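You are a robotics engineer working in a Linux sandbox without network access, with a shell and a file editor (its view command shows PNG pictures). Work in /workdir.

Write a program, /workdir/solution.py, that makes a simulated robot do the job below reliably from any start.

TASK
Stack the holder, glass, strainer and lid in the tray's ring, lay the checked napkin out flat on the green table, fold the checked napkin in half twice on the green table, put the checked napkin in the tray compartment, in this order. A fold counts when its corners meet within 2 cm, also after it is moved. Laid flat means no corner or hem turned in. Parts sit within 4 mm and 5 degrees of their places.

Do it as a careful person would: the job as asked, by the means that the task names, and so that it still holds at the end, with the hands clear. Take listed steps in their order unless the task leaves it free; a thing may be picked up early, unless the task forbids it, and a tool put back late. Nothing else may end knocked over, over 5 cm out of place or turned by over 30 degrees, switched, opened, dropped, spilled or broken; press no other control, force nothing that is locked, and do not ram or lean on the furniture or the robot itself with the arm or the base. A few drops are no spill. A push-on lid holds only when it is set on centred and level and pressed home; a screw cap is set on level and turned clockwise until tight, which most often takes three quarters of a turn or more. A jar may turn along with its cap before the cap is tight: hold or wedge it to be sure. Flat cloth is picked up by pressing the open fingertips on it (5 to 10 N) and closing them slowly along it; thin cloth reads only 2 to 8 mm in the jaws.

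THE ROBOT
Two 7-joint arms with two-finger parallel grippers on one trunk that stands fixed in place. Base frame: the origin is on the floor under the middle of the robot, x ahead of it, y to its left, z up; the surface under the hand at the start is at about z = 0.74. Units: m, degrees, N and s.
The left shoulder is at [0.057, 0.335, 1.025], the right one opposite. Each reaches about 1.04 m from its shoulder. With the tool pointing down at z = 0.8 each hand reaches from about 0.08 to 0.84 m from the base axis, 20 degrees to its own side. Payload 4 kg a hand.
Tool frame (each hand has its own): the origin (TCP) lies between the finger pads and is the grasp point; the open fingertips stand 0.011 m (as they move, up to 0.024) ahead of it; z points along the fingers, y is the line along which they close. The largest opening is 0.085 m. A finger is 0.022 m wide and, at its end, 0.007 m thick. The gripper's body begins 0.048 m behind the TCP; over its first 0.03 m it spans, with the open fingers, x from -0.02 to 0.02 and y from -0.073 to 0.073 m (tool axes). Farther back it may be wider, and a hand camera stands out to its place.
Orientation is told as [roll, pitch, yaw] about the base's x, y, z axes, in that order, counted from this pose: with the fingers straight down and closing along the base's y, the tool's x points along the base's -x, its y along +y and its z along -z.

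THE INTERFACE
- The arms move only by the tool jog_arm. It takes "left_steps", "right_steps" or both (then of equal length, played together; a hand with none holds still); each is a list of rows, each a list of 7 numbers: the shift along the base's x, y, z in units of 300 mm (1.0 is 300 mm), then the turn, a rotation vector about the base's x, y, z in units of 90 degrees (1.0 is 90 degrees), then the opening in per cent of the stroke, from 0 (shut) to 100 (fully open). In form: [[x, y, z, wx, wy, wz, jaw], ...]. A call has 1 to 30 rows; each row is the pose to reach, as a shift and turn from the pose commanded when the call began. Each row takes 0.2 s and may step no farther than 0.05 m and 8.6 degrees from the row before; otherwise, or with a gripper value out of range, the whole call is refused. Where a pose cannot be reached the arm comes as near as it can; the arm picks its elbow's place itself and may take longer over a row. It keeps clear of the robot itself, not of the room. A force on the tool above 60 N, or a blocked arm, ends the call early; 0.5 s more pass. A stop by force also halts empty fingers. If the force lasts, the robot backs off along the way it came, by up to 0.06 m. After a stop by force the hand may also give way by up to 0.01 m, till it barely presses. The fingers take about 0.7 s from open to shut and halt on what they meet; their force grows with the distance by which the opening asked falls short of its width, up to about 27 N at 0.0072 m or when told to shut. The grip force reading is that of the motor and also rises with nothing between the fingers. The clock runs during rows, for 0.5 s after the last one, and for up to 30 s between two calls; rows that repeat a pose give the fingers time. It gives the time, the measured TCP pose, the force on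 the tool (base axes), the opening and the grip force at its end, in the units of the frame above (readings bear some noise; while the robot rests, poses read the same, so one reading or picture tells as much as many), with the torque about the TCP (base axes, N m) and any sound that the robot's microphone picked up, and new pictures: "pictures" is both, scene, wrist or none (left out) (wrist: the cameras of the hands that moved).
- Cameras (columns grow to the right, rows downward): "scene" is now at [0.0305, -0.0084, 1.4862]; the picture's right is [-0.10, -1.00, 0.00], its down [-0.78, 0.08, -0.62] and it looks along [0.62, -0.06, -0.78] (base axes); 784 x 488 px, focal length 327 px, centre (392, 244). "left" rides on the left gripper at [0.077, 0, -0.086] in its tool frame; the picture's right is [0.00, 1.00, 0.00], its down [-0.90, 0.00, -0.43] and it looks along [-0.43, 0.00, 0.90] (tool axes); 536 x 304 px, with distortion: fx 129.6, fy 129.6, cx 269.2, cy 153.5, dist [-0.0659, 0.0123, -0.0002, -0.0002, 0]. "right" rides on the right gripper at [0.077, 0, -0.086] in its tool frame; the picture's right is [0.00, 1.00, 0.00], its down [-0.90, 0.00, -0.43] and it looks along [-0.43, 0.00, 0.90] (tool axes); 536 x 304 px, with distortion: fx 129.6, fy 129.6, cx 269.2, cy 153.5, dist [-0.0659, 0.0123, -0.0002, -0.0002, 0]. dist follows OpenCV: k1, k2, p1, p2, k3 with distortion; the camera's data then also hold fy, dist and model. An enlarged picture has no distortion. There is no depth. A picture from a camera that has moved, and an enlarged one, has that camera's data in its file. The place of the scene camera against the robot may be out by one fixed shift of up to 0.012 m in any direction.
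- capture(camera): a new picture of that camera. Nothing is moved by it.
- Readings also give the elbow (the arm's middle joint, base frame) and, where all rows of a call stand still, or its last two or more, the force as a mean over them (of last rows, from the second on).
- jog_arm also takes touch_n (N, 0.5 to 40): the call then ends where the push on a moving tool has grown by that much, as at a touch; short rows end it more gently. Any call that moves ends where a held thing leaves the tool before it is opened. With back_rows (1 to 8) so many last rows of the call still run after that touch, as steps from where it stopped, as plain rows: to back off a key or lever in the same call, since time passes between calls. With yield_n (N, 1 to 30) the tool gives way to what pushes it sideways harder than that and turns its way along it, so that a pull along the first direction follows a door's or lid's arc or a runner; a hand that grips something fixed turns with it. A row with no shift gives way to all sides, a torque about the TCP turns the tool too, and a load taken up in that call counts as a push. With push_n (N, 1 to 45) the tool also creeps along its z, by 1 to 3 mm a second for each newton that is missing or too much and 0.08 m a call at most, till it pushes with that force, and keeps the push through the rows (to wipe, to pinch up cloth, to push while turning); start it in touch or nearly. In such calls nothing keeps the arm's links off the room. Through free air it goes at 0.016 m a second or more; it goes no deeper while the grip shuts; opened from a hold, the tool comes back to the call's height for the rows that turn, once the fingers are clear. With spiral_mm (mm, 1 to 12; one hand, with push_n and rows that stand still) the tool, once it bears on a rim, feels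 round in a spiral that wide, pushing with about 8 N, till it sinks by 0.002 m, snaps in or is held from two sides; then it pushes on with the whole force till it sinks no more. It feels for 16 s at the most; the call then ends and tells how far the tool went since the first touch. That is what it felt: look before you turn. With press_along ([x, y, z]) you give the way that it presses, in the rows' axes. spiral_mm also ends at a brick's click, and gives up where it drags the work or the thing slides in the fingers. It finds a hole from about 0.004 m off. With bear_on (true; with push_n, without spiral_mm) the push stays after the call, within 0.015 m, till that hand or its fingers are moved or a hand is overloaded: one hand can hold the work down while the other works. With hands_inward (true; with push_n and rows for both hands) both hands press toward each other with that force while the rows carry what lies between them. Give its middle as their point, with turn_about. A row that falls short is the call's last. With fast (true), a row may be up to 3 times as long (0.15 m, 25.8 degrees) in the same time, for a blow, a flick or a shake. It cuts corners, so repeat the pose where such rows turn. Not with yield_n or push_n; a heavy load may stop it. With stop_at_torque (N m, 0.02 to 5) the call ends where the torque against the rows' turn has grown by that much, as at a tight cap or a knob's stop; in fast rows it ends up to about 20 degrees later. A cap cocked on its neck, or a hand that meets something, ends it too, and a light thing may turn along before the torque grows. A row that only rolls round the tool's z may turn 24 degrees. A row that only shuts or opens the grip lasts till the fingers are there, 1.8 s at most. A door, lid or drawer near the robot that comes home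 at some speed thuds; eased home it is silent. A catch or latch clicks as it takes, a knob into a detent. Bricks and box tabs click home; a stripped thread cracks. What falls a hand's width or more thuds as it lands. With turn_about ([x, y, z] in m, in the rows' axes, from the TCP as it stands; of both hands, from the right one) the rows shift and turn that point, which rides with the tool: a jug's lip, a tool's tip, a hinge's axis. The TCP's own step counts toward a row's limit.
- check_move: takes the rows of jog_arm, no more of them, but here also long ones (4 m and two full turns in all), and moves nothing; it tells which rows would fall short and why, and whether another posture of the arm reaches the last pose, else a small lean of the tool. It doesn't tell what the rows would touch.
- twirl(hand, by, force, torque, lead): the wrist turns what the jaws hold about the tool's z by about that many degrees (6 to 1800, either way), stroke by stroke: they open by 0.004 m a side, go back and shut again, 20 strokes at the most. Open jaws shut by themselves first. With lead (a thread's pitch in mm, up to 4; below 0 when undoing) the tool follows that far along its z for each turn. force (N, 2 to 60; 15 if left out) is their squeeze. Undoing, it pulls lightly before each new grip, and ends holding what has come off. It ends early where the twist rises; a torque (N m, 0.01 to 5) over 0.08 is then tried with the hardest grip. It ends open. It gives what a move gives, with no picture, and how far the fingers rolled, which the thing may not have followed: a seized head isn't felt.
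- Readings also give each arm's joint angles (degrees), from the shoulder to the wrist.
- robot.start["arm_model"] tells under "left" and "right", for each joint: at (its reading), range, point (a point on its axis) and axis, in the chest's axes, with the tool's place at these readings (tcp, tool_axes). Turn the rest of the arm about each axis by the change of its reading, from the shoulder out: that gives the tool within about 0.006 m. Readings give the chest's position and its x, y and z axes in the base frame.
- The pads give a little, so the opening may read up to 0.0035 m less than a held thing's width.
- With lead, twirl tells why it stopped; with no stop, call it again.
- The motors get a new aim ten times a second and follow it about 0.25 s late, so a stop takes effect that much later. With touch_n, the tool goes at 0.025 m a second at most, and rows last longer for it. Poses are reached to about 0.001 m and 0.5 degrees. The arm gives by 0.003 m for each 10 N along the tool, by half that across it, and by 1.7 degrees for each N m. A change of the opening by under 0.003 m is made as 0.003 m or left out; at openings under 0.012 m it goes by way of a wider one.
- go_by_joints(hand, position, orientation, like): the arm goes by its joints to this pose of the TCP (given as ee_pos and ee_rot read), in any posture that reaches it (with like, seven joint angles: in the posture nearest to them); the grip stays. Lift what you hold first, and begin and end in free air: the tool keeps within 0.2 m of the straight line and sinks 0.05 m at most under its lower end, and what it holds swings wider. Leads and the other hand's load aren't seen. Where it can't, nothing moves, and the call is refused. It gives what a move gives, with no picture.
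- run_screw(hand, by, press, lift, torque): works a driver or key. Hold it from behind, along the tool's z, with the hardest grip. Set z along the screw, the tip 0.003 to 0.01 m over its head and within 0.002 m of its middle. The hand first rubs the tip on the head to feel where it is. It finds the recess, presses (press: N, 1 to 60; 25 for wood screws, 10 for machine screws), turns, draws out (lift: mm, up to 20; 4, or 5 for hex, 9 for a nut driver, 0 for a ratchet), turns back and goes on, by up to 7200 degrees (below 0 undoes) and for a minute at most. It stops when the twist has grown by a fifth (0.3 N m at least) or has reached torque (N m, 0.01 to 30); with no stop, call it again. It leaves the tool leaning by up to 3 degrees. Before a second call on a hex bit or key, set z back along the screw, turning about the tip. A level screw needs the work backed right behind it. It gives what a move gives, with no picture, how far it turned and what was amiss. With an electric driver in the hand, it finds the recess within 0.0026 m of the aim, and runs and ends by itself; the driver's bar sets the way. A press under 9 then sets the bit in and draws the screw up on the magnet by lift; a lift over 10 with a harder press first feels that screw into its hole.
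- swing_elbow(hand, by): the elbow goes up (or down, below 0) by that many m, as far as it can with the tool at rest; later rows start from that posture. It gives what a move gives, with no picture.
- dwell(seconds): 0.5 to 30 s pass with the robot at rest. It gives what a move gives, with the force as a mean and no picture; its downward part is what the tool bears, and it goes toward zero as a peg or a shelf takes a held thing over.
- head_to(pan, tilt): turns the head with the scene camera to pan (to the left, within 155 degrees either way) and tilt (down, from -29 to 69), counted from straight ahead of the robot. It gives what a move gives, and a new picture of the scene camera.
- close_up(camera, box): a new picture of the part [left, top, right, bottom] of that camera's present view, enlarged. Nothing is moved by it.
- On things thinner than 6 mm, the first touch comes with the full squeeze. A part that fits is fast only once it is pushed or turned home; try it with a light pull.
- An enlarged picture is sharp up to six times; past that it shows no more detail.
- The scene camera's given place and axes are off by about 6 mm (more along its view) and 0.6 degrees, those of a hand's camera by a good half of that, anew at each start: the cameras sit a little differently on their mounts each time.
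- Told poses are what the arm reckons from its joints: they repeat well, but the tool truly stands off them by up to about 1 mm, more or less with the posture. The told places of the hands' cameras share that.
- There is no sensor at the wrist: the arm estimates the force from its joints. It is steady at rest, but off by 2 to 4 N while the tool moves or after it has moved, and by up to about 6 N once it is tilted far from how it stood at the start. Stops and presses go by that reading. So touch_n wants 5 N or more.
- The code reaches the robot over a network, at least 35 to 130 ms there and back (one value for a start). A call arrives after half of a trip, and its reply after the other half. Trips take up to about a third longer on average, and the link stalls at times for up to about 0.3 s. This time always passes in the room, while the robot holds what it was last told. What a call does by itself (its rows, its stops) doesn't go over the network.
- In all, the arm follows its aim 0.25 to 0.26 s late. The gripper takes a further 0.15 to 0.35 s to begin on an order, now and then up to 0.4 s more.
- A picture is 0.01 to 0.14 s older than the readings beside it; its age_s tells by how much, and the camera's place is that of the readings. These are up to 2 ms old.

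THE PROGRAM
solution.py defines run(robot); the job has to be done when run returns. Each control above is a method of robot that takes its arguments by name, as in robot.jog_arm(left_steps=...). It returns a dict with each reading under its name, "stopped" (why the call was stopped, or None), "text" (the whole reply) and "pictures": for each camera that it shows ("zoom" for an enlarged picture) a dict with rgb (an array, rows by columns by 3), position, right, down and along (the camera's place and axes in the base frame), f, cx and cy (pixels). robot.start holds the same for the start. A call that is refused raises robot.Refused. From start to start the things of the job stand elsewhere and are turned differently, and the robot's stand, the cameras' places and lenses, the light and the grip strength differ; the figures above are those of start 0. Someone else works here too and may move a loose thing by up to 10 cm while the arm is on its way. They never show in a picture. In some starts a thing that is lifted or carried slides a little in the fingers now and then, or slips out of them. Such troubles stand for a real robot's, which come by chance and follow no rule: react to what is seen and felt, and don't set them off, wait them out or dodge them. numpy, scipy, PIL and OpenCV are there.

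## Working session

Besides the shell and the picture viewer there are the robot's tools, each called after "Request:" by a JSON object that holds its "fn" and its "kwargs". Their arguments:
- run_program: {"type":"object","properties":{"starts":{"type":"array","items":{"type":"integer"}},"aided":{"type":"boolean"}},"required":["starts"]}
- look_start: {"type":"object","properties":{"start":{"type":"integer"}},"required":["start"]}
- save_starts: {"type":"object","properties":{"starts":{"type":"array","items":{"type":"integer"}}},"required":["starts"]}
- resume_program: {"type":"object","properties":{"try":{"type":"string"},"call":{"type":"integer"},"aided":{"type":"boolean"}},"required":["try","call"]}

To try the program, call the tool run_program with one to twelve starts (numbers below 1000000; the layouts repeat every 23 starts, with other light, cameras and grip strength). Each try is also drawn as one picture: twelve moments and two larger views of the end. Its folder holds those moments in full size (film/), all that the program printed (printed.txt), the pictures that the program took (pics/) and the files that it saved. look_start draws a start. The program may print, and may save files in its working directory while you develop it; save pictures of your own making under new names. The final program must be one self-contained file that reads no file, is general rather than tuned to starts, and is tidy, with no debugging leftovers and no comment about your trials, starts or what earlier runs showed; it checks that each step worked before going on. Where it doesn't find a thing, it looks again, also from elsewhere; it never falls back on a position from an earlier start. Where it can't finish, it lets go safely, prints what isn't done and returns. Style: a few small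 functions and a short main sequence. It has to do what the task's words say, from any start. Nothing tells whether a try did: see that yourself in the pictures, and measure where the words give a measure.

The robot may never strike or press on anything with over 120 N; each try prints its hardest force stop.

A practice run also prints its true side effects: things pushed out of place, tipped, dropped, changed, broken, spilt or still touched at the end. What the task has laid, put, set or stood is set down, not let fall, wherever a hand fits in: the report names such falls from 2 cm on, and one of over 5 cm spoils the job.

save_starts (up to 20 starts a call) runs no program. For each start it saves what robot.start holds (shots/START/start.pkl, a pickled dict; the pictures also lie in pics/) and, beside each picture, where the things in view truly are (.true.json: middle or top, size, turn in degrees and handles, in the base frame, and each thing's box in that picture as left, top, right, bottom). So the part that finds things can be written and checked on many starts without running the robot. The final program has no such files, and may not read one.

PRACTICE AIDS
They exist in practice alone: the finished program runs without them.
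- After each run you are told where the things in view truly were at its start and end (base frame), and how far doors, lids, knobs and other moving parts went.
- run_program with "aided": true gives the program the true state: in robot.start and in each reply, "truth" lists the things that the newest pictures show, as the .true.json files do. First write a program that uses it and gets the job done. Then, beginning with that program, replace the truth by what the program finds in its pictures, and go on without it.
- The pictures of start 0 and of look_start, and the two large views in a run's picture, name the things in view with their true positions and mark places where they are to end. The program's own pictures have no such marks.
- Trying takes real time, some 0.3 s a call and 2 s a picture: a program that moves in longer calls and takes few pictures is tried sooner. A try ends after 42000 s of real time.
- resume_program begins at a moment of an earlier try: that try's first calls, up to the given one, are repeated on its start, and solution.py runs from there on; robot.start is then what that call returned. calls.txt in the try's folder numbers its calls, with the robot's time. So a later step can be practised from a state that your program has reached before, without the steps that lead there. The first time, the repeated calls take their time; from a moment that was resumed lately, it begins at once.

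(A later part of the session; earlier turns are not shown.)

Request:
{"fn": "run_program", "kwargs": {"starts": [69,62,48], "aided": true}}

```text
start 69: the program ran to its end; ended at 160 s after 115 calls; force stops 0; side effects: none; picture: runs/031_start69/film.png
truly, at the start (base frame, m): glass holder middle [0.759, 0.194, 0.779], turned 115.0 degrees; tea glass middle [0.621, 0.229, 0.795], turned 45.0 degrees; tea strainer middle [0.531, 0.211, 0.783], turned -92.0 degrees; strainer lid middle [0.412, 0.24, 0.763], turned -164.0 degrees; checked napkin middle [0.632, -0.328, 0.751], its own corners [[0.587, -0.175, 0.741], [0.435, -0.311, 0.741], [0.694, -0.449, 0.741], [0.83, -0.337, 0.741]], 57% lying open; green table top [0.715, -0.09, 0.74], turned -90.0 degrees; tray compartment top [0.528, -0.005, 0.746], turned -90.0 degrees; narrow board middle [0.586, 0.209, 0.746], turned -92.0 degrees; tea tray middle [0.58, -0.005, 0.75], turned -90.0 degrees
truly, at the end (base frame, m): glass holder middle [0.684, 0.007, 0.775], turned 108.0 degrees; tea glass middle [0.688, -0.005, 0.801], turned 44.0 degrees; tea strainer middle [0.689, -0.006, 0.824], turned -93.0 degrees; strainer lid middle [0.689, -0.005, 0.863], turned -47.0 degrees; checked napkin middle [0.632, -0.328, 0.751], its own corners [[0.587, -0.175, 0.741], [0.435, -0.311, 0.741], [0.694, -0.449, 0.741], [0.83, -0.337, 0.741]], 57% lying open; green table top [0.715, -0.09, 0.74], turned -90.0 degrees; tray compartment top [0.527, -0.005, 0.746], turned -90.0 degrees; tea tray middle [0.58, -0.005, 0.75], turned -90.0 degrees; narrow board middle [0.586, 0.209, 0.746], turned -92.0 degrees
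truly, parts that move: work kitchen light switch turns from 0 (shut) to 14 (open) degrees: 14 at the start, 14 to 14 on the way, 14 at the end
 0.7 score 0.42   | true ([0.531, 0.211, 0.783], 0, -92.0)
107.8 approach strainer mid [0.5297 0.2112 0.7826] tilt 1.2 score 0.38   | true ([0.531, 0.211, 0.783], 0, -92.0)
gripped t=113.7 left p=[0.5265, 0.212, 0.8145] r=[-1.6, 14.6, 151.7] F=[1.1, -0.2, 3.0] w=0.0648 g=27.8 
lifted t=115.3 left p=[0.5262, 0.212, 0.9255] r=[-1.6, 14.6, 151.7] F=[1.3, -1.7, 0.7] w=0.0648 g=27.3 
carried t=117.4 left p=[0.6856, -0.0042, 0.9232] r=[-0.2, 14.9, 151.8] F=[0.2, -0.4, 0.3] w=0.0648 g=27.4 
118.2 in hand strainer mid [ 0.6893 -0.0061  0.8954] tilt 3.2 score 0.41  off [ 1.8599 -2.3442  2.4105] | true ([0.689, -0.005, 0.894], 1, -93.0)
119.8 in hand strainer mid [ 0.6873 -0.0056  0.8922] tilt 0.9 score 0.38  off [-1.4627 -0.5138 -0.9053] | true ([0.688, -0.005, 0.892], 2, -93.0)
touched t=127.9 left p=[0.6867, -0.0039, 0.8558] r=[-1.9, 12.5, 150.9] F=[0.5, 0.1, 1.7] w=0.0648 g=27.9 stopped in row 23 (left hand): the force on the tool changed by as much as was asked; the commanded pose now lies on the row's line, as far along as the tool got
   short of home [ 0.001  -0.0002  0.0007]
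130.4 placed strainer mid [ 0.6902 -0.0061  0.8258] tilt 3.3 score 0.49  off [ 3.205  -2.1132  1.8393] | true ([0.689, -0.005, 0.824], 0, -93.0)
135.3 approach lid mid [0.4108 0.24   0.7626] tilt 28.0 score 0.61   | true ([0.412, 0.24, 0.763], 28, -164.0)
138.0 approach lid mid [0.4105 0.2398 0.7635] tilt 30.2 score 0.60   | true ([0.412, 0.24, 0.763], 28, -164.0)
140.2 approach lid mid [0.4101 0.2396 0.7636] tilt 27.2 score 0.61   | true ([0.412, 0.24, 0.763], 28, -164.0)
gripped t=145.7 left p=[0.4013, 0.2427, 0.7897] r=[-14.3, -8.3, 31.5] F=[1.7, 1.1, 1.2] w=0.0156 g=27.7 
lifted t=147.2 left p=[0.4012, 0.2426, 0.9235] r=[-14.3, -8.3, 31.5] F=[2.1, -2.4, -0.4] w=0.0156 g=27.9 
carried t=151.2 left p=[0.6843, -0.0033, 0.9158] r=[-0.1, 15.2, 151.8] F=[1.4, -0.9, 1.0] w=0.0156 g=27.8 
152.0 in hand lid mid [ 0.6881 -0.0055  0.8872] tilt 0.4 score 0.36  off [-1.1178 -0.3267 -1.5759] | true ([0.689, -0.005, 0.888], 2, -47.0)
touched t=157.1 left p=[0.6854, -0.0029, 0.8901] r=[0.3, 15.2, 151.8] F=[-0.5, 0.7, 1.2] w=0.0156 g=27.2 stopped in row 9 (left hand): the force on the tool changed by as much as was asked; the commanded pose now lies on the row's line, as far along as the tool got
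   short of home [-0.0003 -0.0003 -0.001 ]
159.6 placed lid mid [ 0.6891 -0.0042  0.8626] tilt 0.4 score 0.53  off [-0.055   0.8211  0.0659] | true ([0.689, -0.005, 0.863], 0, -47.0)
real 1166.867282629013

start 62: the program ran to its end; ended at 319 s after 248 calls; force stops 0; side effects: none; picture: runs/031_start62/film.png
truly, at the start (base frame, m): glass holder middle [0.771, 0.412, 0.78], turned 177.0 degrees; tea glass middle [0.633, 0.53, 0.769], turned -175.0 degrees; tea strainer middle [0.545, 0.398, 0.783], turned -89.0 degrees; strainer lid middle [0.461, 0.374, 0.766], turned 121.0 degrees; checked napkin middle [0.626, -0.146, 0.752], its own corners [[0.54, -0.042, 0.741], [0.433, -0.187, 0.741], [0.721, -0.245, 0.741], [0.818, -0.098, 0.741]], 56% lying open; green table top [0.715, 0.11, 0.74], turned -90.0 degrees; tray compartment top [0.528, 0.195, 0.746], turned -90.0 degrees; narrow board middle [0.6, 0.399, 0.746], turned -89.0 degrees; tea tray middle [0.58, 0.195, 0.75], turned -90.0 degrees
truly, at the end (base frame, m): glass holder middle [0.682, 0.207, 0.775], turned 123.0 degrees; tea glass middle [0.689, 0.197, 0.801], turned 106.0 degrees; tea strainer middle [0.689, 0.194, 0.824], turned -102.0 degrees; strainer lid middle [0.689, 0.195, 0.863], turned 121.0 degrees; checked napkin middle [0.626, -0.146, 0.752], its own corners [[0.54, -0.042, 0.741], [0.433, -0.187, 0.741], [0.721, -0.245, 0.741], [0.818, -0.098, 0.741]], 56% lying open; green table top [0.715, 0.11, 0.74], turned -90.0 degrees; tray compartment top [0.527, 0.196, 0.746], turned -90.0 degrees; tea tray middle [0.58, 0.196, 0.75], turned -90.0 degrees; narrow board middle [0.6, 0.399, 0.746], turned -89.0 degrees
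truly, parts that move: shoe brush drawer slides from 0 (shut) to 192 (open) mm: 0 at the start, 0 to 0 on the way, 0 at the end
g as the tool got
   short of home [ 0.0006 -0.0003  0.0007]
282.6 placed lid mid [0.6895 0.1923 0.8625] tilt 0.6 score 0.49  off [ 1.1771 -3.4253  0.0276] | true ([0.689, 0.195, 0.863], 0, 121.0)
284.7 approach lid mid [0.6907 0.1925 0.8613] tilt 0.1 score 0.46   | true ([0.689, 0.195, 0.863], 0, 121.0)
gripped t=290.0 left p=[0.6861, 0.1937, 0.8886] r=[-0.1, 14.9, 167.6] F=[0.2, 0.4, 0.3] w=0.0157 g=21.6 
lifted t=290.9 left p=[0.6862, 0.1939, 0.9241] r=[-0.1, 15.2, 167.5] F=[-1.0, 0.2, 0.6] w=0.0157 g=21.5 
carried t=291.7 left p=[0.6836, 0.1968, 0.9234] r=[0.1, 14.7, 167.6] F=[-0.8, -0.3, 0.2] w=0.0157 g=21.9 
292.6 in hand lid mid [0.6844 0.1975 0.8888] tilt 1.3 score 0.36  off [-4.2583  1.7299  1.1473] | true ([0.686, 0.197, 0.889], 0, 121.0)
294.1 in hand lid mid [0.6889 0.1962 0.8878] tilt 1.7 score 0.36  off [0.2357 0.6196 0.1871] | true ([0.69, 0.196, 0.888], 0, 121.0)
touched t=298.7 left p=[0.688, 0.1957, 0.8888] r=[-0.1, 15.2, 167.5] F=[-0.9, 0.5, 1.5] w=0.0157 g=21.9 stopped in row 8 (left hand): the force on the tool changed by as much as was asked; the commanded pose now lies on the row's line, as far along as the tool got
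   short of home [ 0.0017 -0.0005  0.0002]
300.9 placed lid mid [0.6899 0.1927 0.8626] tilt 0.4 score 0.51  off [ 1.5596 -3.3073  0.0703] | true ([0.69, 0.195, 0.863], 0, 121.0)
303.0 approach lid mid [0.6908 0.1929 0.8619] tilt 0.0 score 0.48   | true ([0.69, 0.195, 0.863], 0, 121.0)
gripped t=308.3 left p=[0.6859, 0.1935, 0.8902] r=[-0.1, 14.9, 167.5] F=[0.0, -0.2, 0.8] w=0.0157 g=22.1 
lifted t=309.1 left p=[0.6861, 0.1941, 0.9239] r=[-0.1, 14.9, 167.5] F=[-1.0, 0.9, -0.9] w=0.0157 g=21.2 
carried t=309.9 left p=[0.6839, 0.1961, 0.926] r=[-0.1, 15.0, 167.5] F=[-1.3, 0.6, -0.6] w=0.0157 g=21.8 
310.7 in hand lid mid [0.6856 0.1958 0.8888] tilt 1.3 score 0.38  off [-2.9413  0.0938  1.1871] | true ([0.687, 0.195, 0.889], 0, 121.0)
312.1 in hand lid mid [0.689  0.1961 0.8879] tilt 1.4 score 0.38  off [0.4834 0.4524 0.2401] | true ([0.69, 0.196, 0.888], 0, 121.0)
touched t=316.7 left p=[0.6857, 0.1957, 0.8899] r=[-0.1, 14.9, 167.5] F=[-0.9, -0.3, 1.3] w=0.0157 g=21.9 stopped in row 8 (left hand): the force on the tool changed by as much as was asked; the commanded pose now lies on the row's line, as far along as the tool got
   short of home [ 0.0005 -0.0004  0.0003]
318.9 placed lid mid [0.6893 0.1928 0.8625] tilt 0.6 score 0.52  off [ 1.0303 -3.2684 -0.0162] | true ([0.689, 0.195, 0.863], 0, 121.0)
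real 2617.308844566345

start 48: the program ran to its end; ended at 230 s after 192 calls; force stops 0; side effects: none; picture: runs/031_start48/film.png
truly, at the start (base frame, m): glass holder middle [0.749, 0.306, 0.781], turned 66.0 degrees; tea glass middle [0.658, 0.25, 0.795], turned -90.0 degrees; tea strainer middle [0.575, 0.25, 0.783], turned -90.0 degrees; strainer lid middle [0.496, 0.31, 0.763], turned -103.0 degrees; checked napkin middle [0.634, -0.294, 0.752], its own corners [[0.567, -0.177, 0.741], [0.437, -0.3, 0.741], [0.71, -0.409, 0.741], [0.832, -0.28, 0.741]], 56% lying open; green table top [0.765, -0.04, 0.74], turned -90.0 degrees; tray compartment top [0.578, 0.045, 0.746], turned -90.0 degrees; narrow board middle [0.63, 0.25, 0.746], turned -90.0 degrees; tea tray middle [0.63, 0.045, 0.75], turned -90.0 degrees
truly, at the end (base frame, m): glass holder middle [0.75, 0.037, 0.775], turned -37.0 degrees; tea glass middle [0.739, 0.045, 0.801], turned -117.0 degrees; tea strainer middle [0.741, 0.044, 0.824], turned -30.0 degrees; strainer lid middle [0.74, 0.044, 0.863], turned -121.0 degrees; checked napkin middle [0.634, -0.294, 0.752], its own corners [[0.567, -0.177, 0.741], [0.437, -0.3, 0.741], [0.71, -0.409, 0.741], [0.832, -0.28, 0.741]], 56% lying open; green table top [0.765, -0.04, 0.74], turned -90.0 degrees; tray compartment top [0.577, 0.045, 0.746], turned -90.0 degrees; tea tray middle [0.63, 0.045, 0.75], turned -90.0 degrees; narrow board middle [0.63, 0.25, 0.746], turned -90.0 degrees
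truly, parts that move: shoe brush drawer slides from 0 (shut) to 192 (open) mm: 0 at the start, 0 to 0 on the way, 0 at the end
-86.0)
179.1 found lid mid [0.496  0.3108 0.7636] tilt 28.5 score 0.41   | true ([0.496, 0.31, 0.763], 28, -103.0)
179.1 found strainer mid [0.5226 0.2472 0.7834] tilt 0.3 score 0.44   | true ([0.523, 0.246, 0.783], 0, -86.0)
182.8 approach strainer mid [0.5228 0.2469 0.7827] tilt 0.1 score 0.54   | true ([0.523, 0.246, 0.783], 0, -86.0)
185.1 approach strainer mid [0.5229 0.2472 0.7826] tilt 0.0 score 0.50   | true ([0.523, 0.246, 0.783], 0, -86.0)
gripped t=191.7 left p=[0.5218, 0.2505, 0.8144] r=[0.2, 14.7, 100.0] F=[1.9, 0.7, 1.1] w=0.0644 g=38.4 
lifted t=192.9 left p=[0.5218, 0.2508, 0.9245] r=[0.3, 14.7, 100.1] F=[1.4, 1.8, -1.9] w=0.0644 g=39.1 
carried t=195.4 left p=[0.7363, 0.0461, 0.9233] r=[0.0, 14.7, 156.9] F=[0.2, 1.3, -1.1] w=0.0644 g=39.1 
196.2 in hand strainer mid [0.7386 0.0458 0.8932] tilt 1.0 score 0.43  off [-0.5124  0.6303  0.9545] | true ([0.739, 0.045, 0.893], 1, -30.0)
touched t=203.6 left p=[0.7371, 0.0467, 0.8555] r=[0.3, 15.0, 156.9] F=[2.7, 0.5, 0.9] w=0.0644 g=38.4 stopped in row 23 (left hand): the force on the tool changed by as much as was asked; the commanded pose now lies on the row's line, as far along as the tool got
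   short of home [ 0.0003 -0.0006  0.001 ]
205.9 placed strainer mid [0.7397 0.045  0.8241] tilt 0.2 score 0.44  off [ 0.4292 -0.6152  0.1325] | true ([0.74, 0.044, 0.824], 0, -30.0)
210.0 approach lid mid [0.4956 0.3105 0.7635] tilt 28.6 score 0.58   | true ([0.496, 0.31, 0.763], 28, -103.0)
212.9 approach lid mid [0.4955 0.3104 0.7637] tilt 27.7 score 0.57   | true ([0.496, 0.31, 0.763], 28, -103.0)
gripped t=218.1 left p=[0.4897, 0.3228, 0.7876] r=[29.1, 17.1, -177.3] F=[1.2, 2.1, -0.2] w=0.0156 g=38.5 
lifted t=220.0 left p=[0.4896, 0.322, 0.9201] r=[29.0, 17.3, -177.6] F=[0.9, 2.6, -0.6] w=0.0156 g=38.9 
carried t=222.8 left p=[0.7349, 0.0469, 0.9137] r=[0.4, 14.9, 157.0] F=[0.8, 1.2, -1.2] w=0.0152 g=39.0 
223.6 in hand lid mid [0.7393 0.0446 0.8875] tilt 0.8 score 0.38  off [-0.4021 -0.6541  0.3366] | true ([0.74, 0.044, 0.889], 1, -121.0)
touched t=227.9 left p=[0.7356, 0.0468, 0.8884] r=[0.4, 14.9, 157.0] F=[0.6, 0.8, 1.3] w=0.0152 g=38.5 stopped in row 8 (left hand): the force on the tool changed by as much as was asked; the commanded pose now lies on the row's line, as far along as the tool got
   short of home [ 0.0006 -0.0001 -0.0009]
230.0 placed lid mid [0.7394 0.0444 0.8618] tilt 0.6 score 0.60  off [-0.1659 -0.6371 -0.7435] | true ([0.74, 0.044, 0.863], 0, -121.0)
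real 1743.7464954853058
```

```bash
cd /workdir/src; cat > pp.sh <<'E'
#!/bin/sh
sed -E 's/stopped in row ([0-9]+) \((left|right) hand\): the force on the tool changed.*/touch/; s/ r=\[/ r[/; s/  +/ /g' /workdir/runs/$1*/printed.txt | cut -c1-${2:-190}
E
chmod +x pp.sh; ./pp.sh 031_start48 | grep -v -E "^(lifted|carried)" | head -75
```

```text
tray [ 0.6299 0.0455 -0.2435] {'scene': array([-0.0063, 0.0026, -0.0164, 0.0054, 0.0044, 0.0051]), 'left': array([-0.0059, -0.0003, 0.0013, 0.0028, -0.001 , 0.0039]), 'right': array([ 0.0032
ring [0.7398 0.045 0.746 ] [0.7394 0.0455 0.746 ] 0.72229826
40.1 found lid mid [0.4958 0.3105 0.7639] tilt 28.4 score 0.40 | true ([0.496, 0.31, 0.763], 29, -103.0)
40.1 found strainer mid [0.5745 0.2506 0.7834] tilt 0.0 score 0.45 | true ([0.575, 0.25, 0.783], 0, -90.0)
40.1 found glass mid [0.6578 0.2503 0.7957] tilt 0.4 score 0.44 | true ([0.658, 0.25, 0.795], 0, -90.0)
40.1 found holder mid [0.7445 0.294 0.7758] tilt 0.1 score 0.42 handle 69 | true ([0.749, 0.306, 0.781], 0, 66.0)
47.0 approach holder mid [0.7443 0.2945 0.7759] tilt 0.2 score 0.44 handle -180 | true ([0.749, 0.306, 0.781], 0, 66.0)
53.4 approach holder mid [0.7431 0.2939 0.7766] tilt 0.4 score 0.48 handle 66 | true ([0.749, 0.306, 0.781], 0, 66.0)
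57.0 approach holder mid [0.744 0.2944 0.7757] tilt 0.1 score 0.42 handle 66 | true ([0.749, 0.306, 0.781], 0, 66.0)
gripped t=63.3 left p=[0.7441, 0.2931, 0.7898] r[0.1, 15.0, -109.9] F=[2.5, 1.3, -1.7] w=0.0644 g=38.1 
69.3 in hand holder mid [0.7385 0.0457 0.7964] tilt 0.6 score 0.40 handle -45 off [-1.0329 0.4152 2.1332] | true ([0.748, 0.036, 0.801], 0, -42.0)
touched t=73.5 left p=[0.7392, 0.0463, 0.7841] r[0.3, 15.1, 146.9] F=[1.2, 1.7, 1.0] w=0.0639 g=36.8 touch
 short of home [0. 0.0005 0.0014]
75.9 placed holder mid [0.7392 0.0459 0.7701] tilt 0.3 score 0.55 handle -42 off [-0.1391 0.391 -0.1011] | true ([0.749, 0.037, 0.775], 0, -42.0)
79.5 approach glass mid [0.658 0.2502 0.7955] tilt 0.2 score 0.59 | true ([0.658, 0.25, 0.795], 0, -90.0)
81.3 approach glass mid [0.6576 0.25 0.7958] tilt 0.5 score 0.56 | true ([0.658, 0.25, 0.795], 0, -90.0)
gripped t=87.2 left p=[0.6569, 0.2508, 0.8372] r[0.5, 15.6, 146.8] F=[2.2, 2.3, 1.9] w=0.0607 g=38.7 
90.7 in hand glass mid [0.7406 0.0454 0.8571] tilt 0.4 score 0.44 off [ 1.6562 -0.4933 2.242 ] | true ([0.74, 0.046, 0.855], 1, -80.0)
touched t=97.0 left p=[0.7393, 0.0466, 0.8432] r[0.5, 15.3, 157.0] F=[1.4, 0.2, 1.5] w=0.0607 g=38.8 touch
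 short of home [ 0.001 -0.0002 0.0016]
99.5 placed glass mid [0.7391 0.0456 0.8008] tilt 0.3 score 0.54 off [-0.1091 -0.3319 -0.248 ] | true ([0.739, 0.046, 0.801], 0, -80.0)
103.0 approach strainer mid [0.5023 0.2468 0.7835] tilt 0.0 score 0.47 | true ([0.503, 0.246, 0.783], 0, -87.0)
105.3 approach strainer mid [0.5025 0.2471 0.7833] tilt 0.1 score 0.52 | true ([0.503, 0.246, 0.783], 0, -87.0)
107.9 approach strainer mid [0.5025 0.2468 0.7832] tilt 0.3 score 0.45 | true ([0.503, 0.246, 0.783], 0, -87.0)
gripped t=113.5 left p=[0.4998, 0.249, 0.8147] r[0.4, 15.2, 137.0] F=[1.0, 1.7, 1.0] w=0.0628 g=38.6 
 ! stopped in row 3 (left hand): the held thing left the tool; the commanded pose is now the measured one
118.3 placed strainer mid [0.7322 0.0458 0.8168] tilt 5.8 score 0.24 off [-3.9044 -0.1016 -7.0303] | true ([0.523, 0.246, 0.783], 0, -86.0)
121.2 approach strainer mid [0.7406 0.0455 0.814 ] tilt 12.4 score 0.36 | true ([0.523, 0.246, 0.783], 0, -86.0)
122.8 approach strainer mid [0.7344 0.0423 0.8081] tilt 2.6 score 0.31 | true ([0.523, 0.246, 0.783], 0, -86.0)
126.2 approach strainer mid [0.7387 0.0428 0.8106] tilt 7.6 score 0.41 | true ([0.523, 0.246, 0.783], 0, -86.0)
127.8 approach strainer mid [0.7394 0.0437 0.8116] tilt 8.4 score 0.38 | true ([0.523, 0.246, 0.783], 0, -86.0)
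gripped t=133.4 left p=[0.7317, 0.0433, 0.8423] r[5.1, 21.9, -151.5] F=[3.2, 0.5, -0.4] w=0.0605 g=38.9 
137.5 in hand strainer mid [0.7412 0.0458 0.8939] tilt 1.3 score 0.25 off [2.6092 0.0225 1.7014] | true ([0.523, 0.246, 0.783], 0, -86.0)
139.0 in hand strainer mid [0.7387 0.0456 0.8922] tilt 1.7 score 0.26 off [ 0.3609 -0.4077 0.0072] | true ([0.523, 0.246, 0.783], 0, -86.0)
touched t=144.7 left p=[0.7362, 0.046, 0.875] r[-0.2, 15.0, 157.0] F=[2.1, 0.1, 0.1] w=0.0605 g=38.8 touch
 short of home [ 0.0005 -0.0013 0.0209]
145.7 in hand strainer mid [0.7408 0.0462 0.8937] tilt 3.6 score 0.26 off [ 3.3462 -0.1932 1.4717] | true ([0.523, 0.246, 0.783], 0, -86.0)
147.0 in hand strainer mid [0.7382 0.0459 0.8915] tilt 1.0 score 0.28 off [-1.56 0.4939 -0.7227] | true ([0.523, 0.246, 0.783], 0, -86.0)
touched t=152.6 left p=[0.7364, 0.0462, 0.8758] r[0.2, 11.6, 157.1] F=[1.1, 0.7, 1.0] w=0.0605 g=38.1 touch
 short of home [ 0.0007 -0.001 0.0224]
153.6 in hand strainer mid [0.7371 0.0465 0.8911] tilt 1.2 score 0.27 off [-2.6598 1.0557 -1.1421] | true ([0.523, 0.246, 0.783], 0, -86.0)
154.9 in hand strainer mid [0.7405 0.0457 0.8933] tilt 2.6 score 0.27 off [ 2.614 -0.3895 1.1143] | true ([0.523, 0.246, 0.783], 0, -86.0)
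touched t=161.0 left p=[0.7376, 0.0464, 0.8758] r[0.4, 9.0, 157.1] F=[1.9, -0.8, 0.1] w=0.0605 g=37.9 touch
 short of home [ 0. -0.0012 0.0208]
165.9 placed strainer mid [0.737 0.0449 0.817 ] tilt 1.2 score 0.33 off [-2.8519 -0.9597 -6.9895] | true ([0.523, 0.246, 0.783], 0, -86.0)
167.9 approach strainer mid [0.7374 0.0458 0.8121] tilt 7.9 score 0.41 | true ([0.523, 0.246, 0.783], 0, -86.0)
170.2 approach strainer mid [0.7392 0.0451 0.8139] tilt 11.8 score 0.36 | true ([0.523, 0.246, 0.783], 0, -86.0)
172.0 approach strainer mid [0.7414 0.0456 0.8155] tilt 15.7 score 0.35 | true ([0.523, 0.246, 0.783], 0, -86.0)
173.8 approach strainer mid [0.743 0.0444 0.8174] tilt 22.0 score 0.26 | true ([0.523, 0.246, 0.783], 0, -86.0)
179.1 found lid mid [0.496 0.3108 0.7636] tilt 28.5 score 0.41 | true ([0.496, 0.31, 0.763], 28, -103.0)
179.1 found strainer mid [0.5226 0.2472 0.7834] tilt 0.3 score 0.44 | true ([0.523, 0.246, 0.783], 0, -86.0)
182.8 approach strainer mid [0.5228 0.2469 0.7827] tilt 0.1 score 0.54 | true ([0.523, 0.246, 0.783], 0, -86.0)
185.1 approach strainer mid [0.5229 0.2472 0.7826] tilt 0.0 score 0.50 | true ([0.523, 0.246, 0.783], 0, -86.0)
gripped t=191.7 left p=[0.5218, 0.2505, 0.8144] r[0.2, 14.7, 100.0] F=[1.9, 0.7, 1.1] w=0.0644 g=38.4 
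196.2 in hand strainer mid [0.7386 0.0458 0.8932] tilt 1.0 score 0.43 off [-0.5124 0.6303 0.9545] | true ([0.739, 0.045, 0.893], 1, -30.0)
touched t=203.6 left p=[0.7371, 0.0467, 0.8555] r[0.3, 15.0, 156.9] F=[2.7, 0.5, 0.9] w=0.0644 g=38.4 touch
 short of home [ 0.0003 -0.0006 0.001 ]
205.9 placed strainer mid [0.7397 0.045 0.8241] tilt 0.2 score 0.44 off [ 0.4292 -0.6152 0.1325] | true ([0.74, 0.044, 0.824], 0, -30.0)
210.0 approach lid mid [0.4956 0.3105 0.7635] tilt 28.6 score 0.58 | true ([0.496, 0.31, 0.763], 28, -103.0)
212.9 approach lid mid [0.4955 0.3104 0.7637] tilt 27.7 score 0.57 | true ([0.496, 0.31, 0.763], 28, -103.0)
gripped t=218.1 left p=[0.4897, 0.3228, 0.7876] r[29.1, 17.1, -177.3] F=[1.2, 2.1, -0.2] w=0.0156 g=38.5 
223.6 in hand lid mid [0.7393 0.0446 0.8875] tilt 0.8 score 0.38 off [-0.4021 -0.6541 0.3366] | true ([0.74, 0.044, 0.889], 1, -121.0)
touched t=227.9 left p=[0.7356, 0.0468, 0.8884] r[0.4, 14.9, 157.0] F=[0.6, 0.8, 1.3] w=0.0152 g=38.5 touch
 short of home [ 0.0006 -0.0001 -0.0009]
230.0 placed lid mid [0.7394 0.0444 0.8618] tilt 0.6 score 0.60 off [-0.1659 -0.6371 -0.7435] | true ([0.74, 0.044, 0.863], 0, -121.0)
real 1743.7464954853058
```

```bash
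cd /workdir/src; grep -n -B6 -A3 -i "left the tool" ../runs/031_start48/calls.txt | cut -c1-250; echo; ./pp.sh 031_start62 170 | grep -v -E "^(lifted|carried)" | head -70; echo; ./pp.sh 031_start69 170 | grep -v -E "^(lifted|carried)" | head -28
```

```text
tray [ 0.5803 0.1942 -0.9224] {'scene': array([-0.0052, -0.0059, -0.0039, -0.0023, 0.0164, 0.0113]), 'left': array([ 0.0025, 0.0032, -0.0077, 0.0001, -0.0085, 0.0122]), '
ring [0.6903 0.1925 0.746 ] [0.6887 0.1954 0.746 ] 0.69630814
41.5 found lid mid [0.4625 0.3754 0.7674] tilt 1.0 score 0.49 | true ([0.461, 0.374, 0.766], 0, 121.0)
41.5 found strainer mid [0.5486 0.3985 0.7828] tilt 0.0 score 0.44 | true ([0.545, 0.398, 0.783], 0, -89.0)
41.5 found glass mid [0.6341 0.5269 0.7747] tilt 88.9 score 0.25 | true ([0.633, 0.53, 0.769], 87, -175.0)
41.5 found holder mid [0.7789 0.4062 0.7781] tilt 19.0 score 0.42 handle 177 | true ([0.771, 0.412, 0.78], 16, 177.0)
50.5 approach holder mid [0.7818 0.4098 0.7756] tilt 18.6 score 0.48 handle 177 | true ([0.771, 0.412, 0.78], 16, 177.0)
53.2 approach holder mid [0.7819 0.4095 0.7752] tilt 18.8 score 0.49 handle 177 | true ([0.771, 0.412, 0.78], 16, 177.0)
gripped t=60.6 left p=[0.7851, 0.4093, 0.7904] r[-4.8, 6.6, -171.2] F=[-0.3, -0.4, 1.0] w=0.064 g=22.0 
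65.9 in hand holder mid [0.6922 0.1912 0.7912] tilt 7.6 score 0.34 handle 105 off [ 5.0831 -7.0217 -2.8825] | true ([0.688, 0.205, 0.795], 2, 106.0)
67.5 in hand holder mid [0.6885 0.1955 0.7949] tilt 4.7 score 0.40 handle 105 off [-0.9254 1.9603 0.7702] | true ([0.685, 0.21, 0.8], 6, 105.0)
69.2 in hand holder mid [0.6883 0.1952 0.7925] tilt 4.2 score 0.39 handle 105 off [ 0.403 -1.7889 -1.713 ] | true ([0.684, 0.209, 0.798], 2, 106.0)
70.8 in hand holder mid [0.689 0.1962 0.7947] tilt 3.6 score 0.39 handle 105 off [ 0.7525 -0.6428 0.4365] | true ([0.685, 0.21, 0.801], 5, 106.0)
touched t=75.3 left p=[0.6872, 0.1977, 0.7937] r[0.1, 14.2, 117.6] F=[-2.0, 1.1, 0.1] w=0.0637 g=20.9 touch
 short of home [ 0.0003 -0.0001 0.004 ]
spiral t=92.5 left p=[0.6887, 0.1923, 0.7844] r[-0.6, 14.8, 117.4] F=[5.6, 1.7, 4.0] w=0.0637 g=21.7 
 short of home [ 0.0018 -0.0055 -0.0053] 0853
right_gripper_force: 0.1
right_joint angles: [-6.7, 11.1, 30.9, 108.5, -6.8, 62.0, -34.7]
right_elbow: [0.1429, -0.346, 1.4371]
left joints allow a turn about the tool's z of: [150.0, -270.0]
the left tool went since the first touch: [0.0013, -0.0055, -0.0092]
chest position: [-0.0001, -0.0002, 1.0248]
chest axes: [[1.0, 0.0, 0.0], [0.0, 1.0, 0.0], [0.0, 0.0, 1.0]]
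head pan, tilt: [9.6, 52.9]
95.3 placed holder mid [0.6888 0.1901 0.7713] tilt 1.9 score 0.47 handle 105 off [ 0.7775 -5.7776 1.1069] | true ([0.685, 0.205, 0.775], 0, 106.0)
98.9 approach holder mid [0.6883 0.1901 0.7717] tilt 0.1 score 0.51 handle 105 | true ([0.685, 0.205, 0.775], 0, 106.0)
101.3 approach holder mid [0.6881 0.1927 0.7676] tilt 2.9 score 0.49 handle 102 | true ([0.685, 0.205, 0.775], 0, 106.0)
103.6 approach holder mid [0.6892 0.19 0.7708] tilt 0.9 score 0.42 handle 105 | true ([0.685, 0.205, 0.775], 0, 106.0)
gripped t=110.3 left p=[0.6887, 0.1911, 0.7866] r[-1.3, 14.7, 147.7] F=[-0.1, 2.3, 2.8] w=0.0648 g=21.7 
114.5 in hand holder mid [0.6915 0.1943 0.792 ] tilt 1.5 score 0.38 handle 111 off [ 2.989 -1.668 -2.2529] | true ([0.685, 0.21, 0.799], 1, 105.0)
116.2 in hand holder mid [0.6894 0.1958 0.7936] tilt 2.0 score 0.38 handle 111 off [ 1.5327 0.2631 -0.689 ] | true ([0.682, 0.21, 0.802], 1, 105.0)
touched t=120.8 left p=[0.686, 0.1968, 0.7923] r[-0.7, 15.2, 147.3] F=[-0.9, 0.2, -0.1] w=0.0648 g=21.8 touch
 short of home [ 0.0007 -0.0006 0.0023]
123.3 placed holder mid [0.6874 0.1918 0.7733] tilt 2.5 score 0.48 handle 102 off [-1.6022 -2.5968 3.1147] | true ([0.684, 0.207, 0.781], 8, 106.0)
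125.9 approach holder mid [0.6875 0.1921 0.7736] tilt 2.0 score 0.51 handle 102 | true ([0.684, 0.207, 0.781], 8, 106.0)
gripped t=134.2 left p=[0.687, 0.1929, 0.7886] r[1.1, 16.8, 148.1] F=[0.7, -2.2, 0.9] w=0.0648 g=21.7 
 ! stopped in row 1 (left hand): the held thing left the tool; the commanded pose is now the measured one
139.2 placed holder mid [0.688 0.192 0.7724] tilt 0.6 score 0.50 handle 105 off [-0.8277 -3.2215 2.1963] | true ([0.684, 0.206, 0.78], 8, 105.0)
141.2 approach holder mid [0.6867 0.1929 0.7724] tilt 3.0 score 0.51 handle 102 | true ([0.684, 0.206, 0.78], 8, 105.0)
gripped t=147.8 left p=[0.685, 0.1943, 0.7874] r[-0.6, 18.2, 147.7] F=[-1.1, 0.0, 1.4] w=0.0648 g=21.7 
150.4 in hand holder mid [0.6906 0.1952 0.7966] tilt 1.7 score 0.36 handle 114 off [ 2.5752 -0.5477 2.3041] | true ([0.684, 0.208, 0.803], 11, 115.0)
152.2 in hand holder mid [0.688 0.1962 0.7951] tilt 1.0 score 0.36 handle 114 off [-0.9386 0.4177 0.8485] | true ([0.682, 0.207, 0.8], 11, 115.0)
touched t=156.6 left p=[0.6865, 0.195, 0.7888] r[-0.3, 15.4, 157.4] F=[-0.6, -1.1, 0.6] w=0.0648 g=21.7 touch
 short of home [ 0.0005 -0.0013 0.0071]
spiral t=167.1 left p=[0.688, 0.1962, 0.7821] r[0.3, 14.8, 159.9] F=[0.1, -1.1, 0.7] w=0.0645 g=21.0 stopped in row 3 (left hand): it sank and bears again, or is held fro
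 short of home [ 0.002 -0.0001 0.0004] 1.4371]
left joints allow a turn about the tool's z of: [210.0, -230.0]
the left tool went since the first touch: [0.0014, 0.0011, -0.0067]
chest position: [-0.0001, -0.0002, 1.0248]
chest axes: [[1.0, 0.0, 0.0], [0.0, 1.0, 0.0], [0.0, 0.0, 1.0]]
head pan, tilt: [9.6, 52.9]
stopped in row 3 (left hand): it sank and bears again, or is held from two sides; the commanded pose is now the measured one
169.5 placed holder mid [0.6886 0.1941 0.7707] tilt 1.3 score 0.51 handle 120 off [ 0.3304 -0.897 0.4595] | true ([0.682, 0.207, 0.775], 0, 121.0)
174.6 found lid mid [0.4621 0.3752 0.7681] tilt 0.1 score 0.49 | true ([0.461, 0.374, 0.766], 0, 121.0)
174.6 found strainer mid [0.5482 0.3981 0.7834] tilt 0.1 score 0.43 | true ([0.545, 0.398, 0.783], 0, -89.0)
174.6 found glass mid [0.6334 0.5262 0.7757] tilt 88.9 score 0.24 | true ([0.633, 0.53, 0.769], 87, -175.0)
180.0 found lid mid [0.4666 0.3783 0.761 ] tilt 0.1 score 0.35 | true ([0.461, 0.374, 0.766], 0, 121.0)
180.0 found strainer mid [0.5479 0.3981 0.7838] tilt 0.0 score 0.34 | true ([0.545, 0.398, 0.783], 0, -89.0)
180.0 found glass mid [ 0.649 -0.0873 0.7748] tilt 94.9 score 0.10 | true ([0.633, 0.53, 0.769], 87, -175.0)
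186.1 found lid mid [0.468 0.3795 0.7584] tilt 0.0 score 0.32 | true ([0.461, 0.374, 0.766], 0, 121.0)
186.1 found strainer mid [0.5492 0.3989 0.782 ] tilt 0.0 score 0.26 | true ([0.545, 0.398, 0.783], 0, -89.0)
186.1 found glass mid [0.6361 0.5288 0.7717] tilt 91.1 score 0.33 | true ([0.633, 0.53, 0.769], 87, -175.0)
196.1 approach glass mid [0.6343 0.5294 0.77 ] tilt 89.6 score 0.32 | true ([0.633, 0.53, 0.769], 87, -175.0)
199.2 approach glass mid [0.6341 0.529 0.77 ] tilt 89.7 score 0.31 | true ([0.633, 0.53, 0.769], 87, -175.0)
gripped t=205.7 left p=[0.6281, 0.5683, 0.7724] r[7.2, -34.7, -86.6] F=[-2.1, -1.1, 0.8] w=0.0605 g=21.8 
212.3 in hand glass mid [0.6867 0.1969 0.8569] tilt 3.5 score 0.26 off [-2.8174 4.6802 1.5257] | true ([0.69, 0.196, 0.856], 4, 89.0)
214.1 in hand glass mid [0.687 0.1951 0.8574] tilt 2.9 score 0.25 off [0.7165 0.1894 2.0186] | true ([0.691, 0.193, 0.855], 6, 90.0)
touched t=218.4 left p=[0.691, 0.1941, 0.8741] r[4.4, 54.3, 171.2] F=[-2.2, -0.2, 0.5] w=0.0599 g=22.2 touch
 short of home [0.0004 0.0001 0.0373]

tray [ 0.5804 -0.0038 0.2299] {'scene': array([-0.0047, 0.0002, -0.0022, 0.0082, -0.0053, -0.0032]), 'left': array([-0.0016, 0.0021, -0.0035, -0.002 , 0.0059, -0.0099]), 
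ring [ 0.6904 -0.0033 0.746 ] [ 0.6893 -0.0054 0.746 ] 0.7328784
41.5 found lid mid [0.4109 0.24 0.7623] tilt 28.8 score 0.42 | true ([0.412, 0.24, 0.763], 28, -164.0)
41.5 found strainer mid [0.5302 0.2116 0.7823] tilt 0.1 score 0.43 | true ([0.531, 0.211, 0.783], 0, -92.0)
41.5 found glass mid [0.6203 0.2302 0.7956] tilt 0.1 score 0.44 | true ([0.621, 0.229, 0.795], 0, 45.0)
41.5 found holder mid [0.7628 0.1842 0.773 ] tilt 19.9 score 0.48 handle 118 | true ([0.759, 0.194, 0.779], 19, 115.0)
49.5 approach holder mid [0.7616 0.1833 0.7736] tilt 19.9 score 0.53 handle 116 | true ([0.759, 0.194, 0.779], 19, 115.0)
52.3 approach holder mid [0.7619 0.1819 0.7732] tilt 20.0 score 0.53 handle 116 | true ([0.759, 0.194, 0.779], 19, 115.0)
gripped t=59.4 left p=[0.766, 0.1838, 0.7875] r[8.6, 6.8, 161.9] F=[0.7, -0.9, 2.1] w=0.0648 g=27.7 
64.7 in hand holder mid [ 0.691 -0.0056 0.796 ] tilt 1.8 score 0.39 handle 114 off [ 2.3334 -0.5552 1.8047] | true ([0.687, 0.007, 0.8], 1, 109.0)
66.5 in hand holder mid [ 0.6901 -0.0059 0.7941] tilt 1.6 score 0.38 handle 114 off [ 1.1851 -0.9502 -0.1166] | true ([0.686, 0.007, 0.798], 1, 109.0)
touched t=71.2 left p=[0.6859, -0.0039, 0.784] r[0.2, 25.3, 151.7] F=[-0.2, -2.1, 1.6] w=0.0648 g=27.9 touch
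 short of home [-0.0001 0.0004 0.0014]
73.7 placed holder mid [ 0.688 -0.0043 0.7721] tilt 1.6 score 0.49 handle 111 off [-0.7653 1.4166 1.8268] | true ([0.684, 0.007, 0.775], 0, 108.0)
77.6 approach glass mid [0.6207 0.2298 0.7952] tilt 0.3 score 0.52 | true ([0.621, 0.229, 0.795], 0, 45.0)
80.5 approach glass mid [0.6213 0.229 0.7954] tilt 1.6 score 0.49 | true ([0.621, 0.229, 0.795], 0, 45.0)
gripped t=87.2 left p=[0.6194, 0.2295, 0.8364] r[0.6, 16.7, 151.7] F=[2.2, -1.4, 2.8] w=0.0607 g=27.2 
93.2 in hand glass mid [ 0.6872 -0.0058 0.8563] tilt 0.6 score 0.41 off [-1.5532 -0.6596 -0.474 ] | true ([0.687, -0.006, 0.855], 2, 45.0)
touched t=100.2 left p=[0.6877, -0.0067, 0.843] r[-0.1, 15.5, 151.6] F=[0.4, -0.7, 2.1] w=0.0607 g=27.5 touch
 short of home [ 0.0003 -0.0006 0.0014]
102.5 placed glass mid [ 0.6875 -0.0056 0.8016] tilt 0.8 score 0.51 off [-0.7068 -1.0391 0.5875] | true ([0.688, -0.006, 0.801], 0, 44.0)
105.5 approach strainer mid [0.53 0.211 0.7826] tilt 0.7 score 0.42 | true ([0.531, 0.211, 0.783], 0, -92.0)
107.8 approach strainer mid [0.5297 0.2112 0.7826] tilt 1.2 score 0.38 | true ([0.531, 0.211, 0.783], 0, -92.0)
gripped t=113.7 left p=[0.5265, 0.212, 0.8145] r[-1.6, 14.6, 151.7] F=[1.1, -0.2, 3.0] w=0.0648 g=27.8 
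118.2 in hand strainer mid [ 0.6893 -0.0061 0.8954] tilt 3.2 score 0.41 off [ 1.8599 -2.3442 2.4105] | true ([0.689, -0.005, 0.894], 1, -93.0)
119.8 in hand strainer mid [ 0.6873 -0.0056 0.8922] tilt 0.9 score 0.38 off [-1.4627 -0.5138 -0.9053] | true ([0.688, -0.005, 0.892], 2, -93.0)
touched t=127.9 left p=[0.6867, -0.0039, 0.8558] r[-1.9, 12.5, 150.9] F=[0.5, 0.1, 1.7] w=0.0648 g=27.9 touch
 short of home [ 0.001 -0.0002 0.0007]
```

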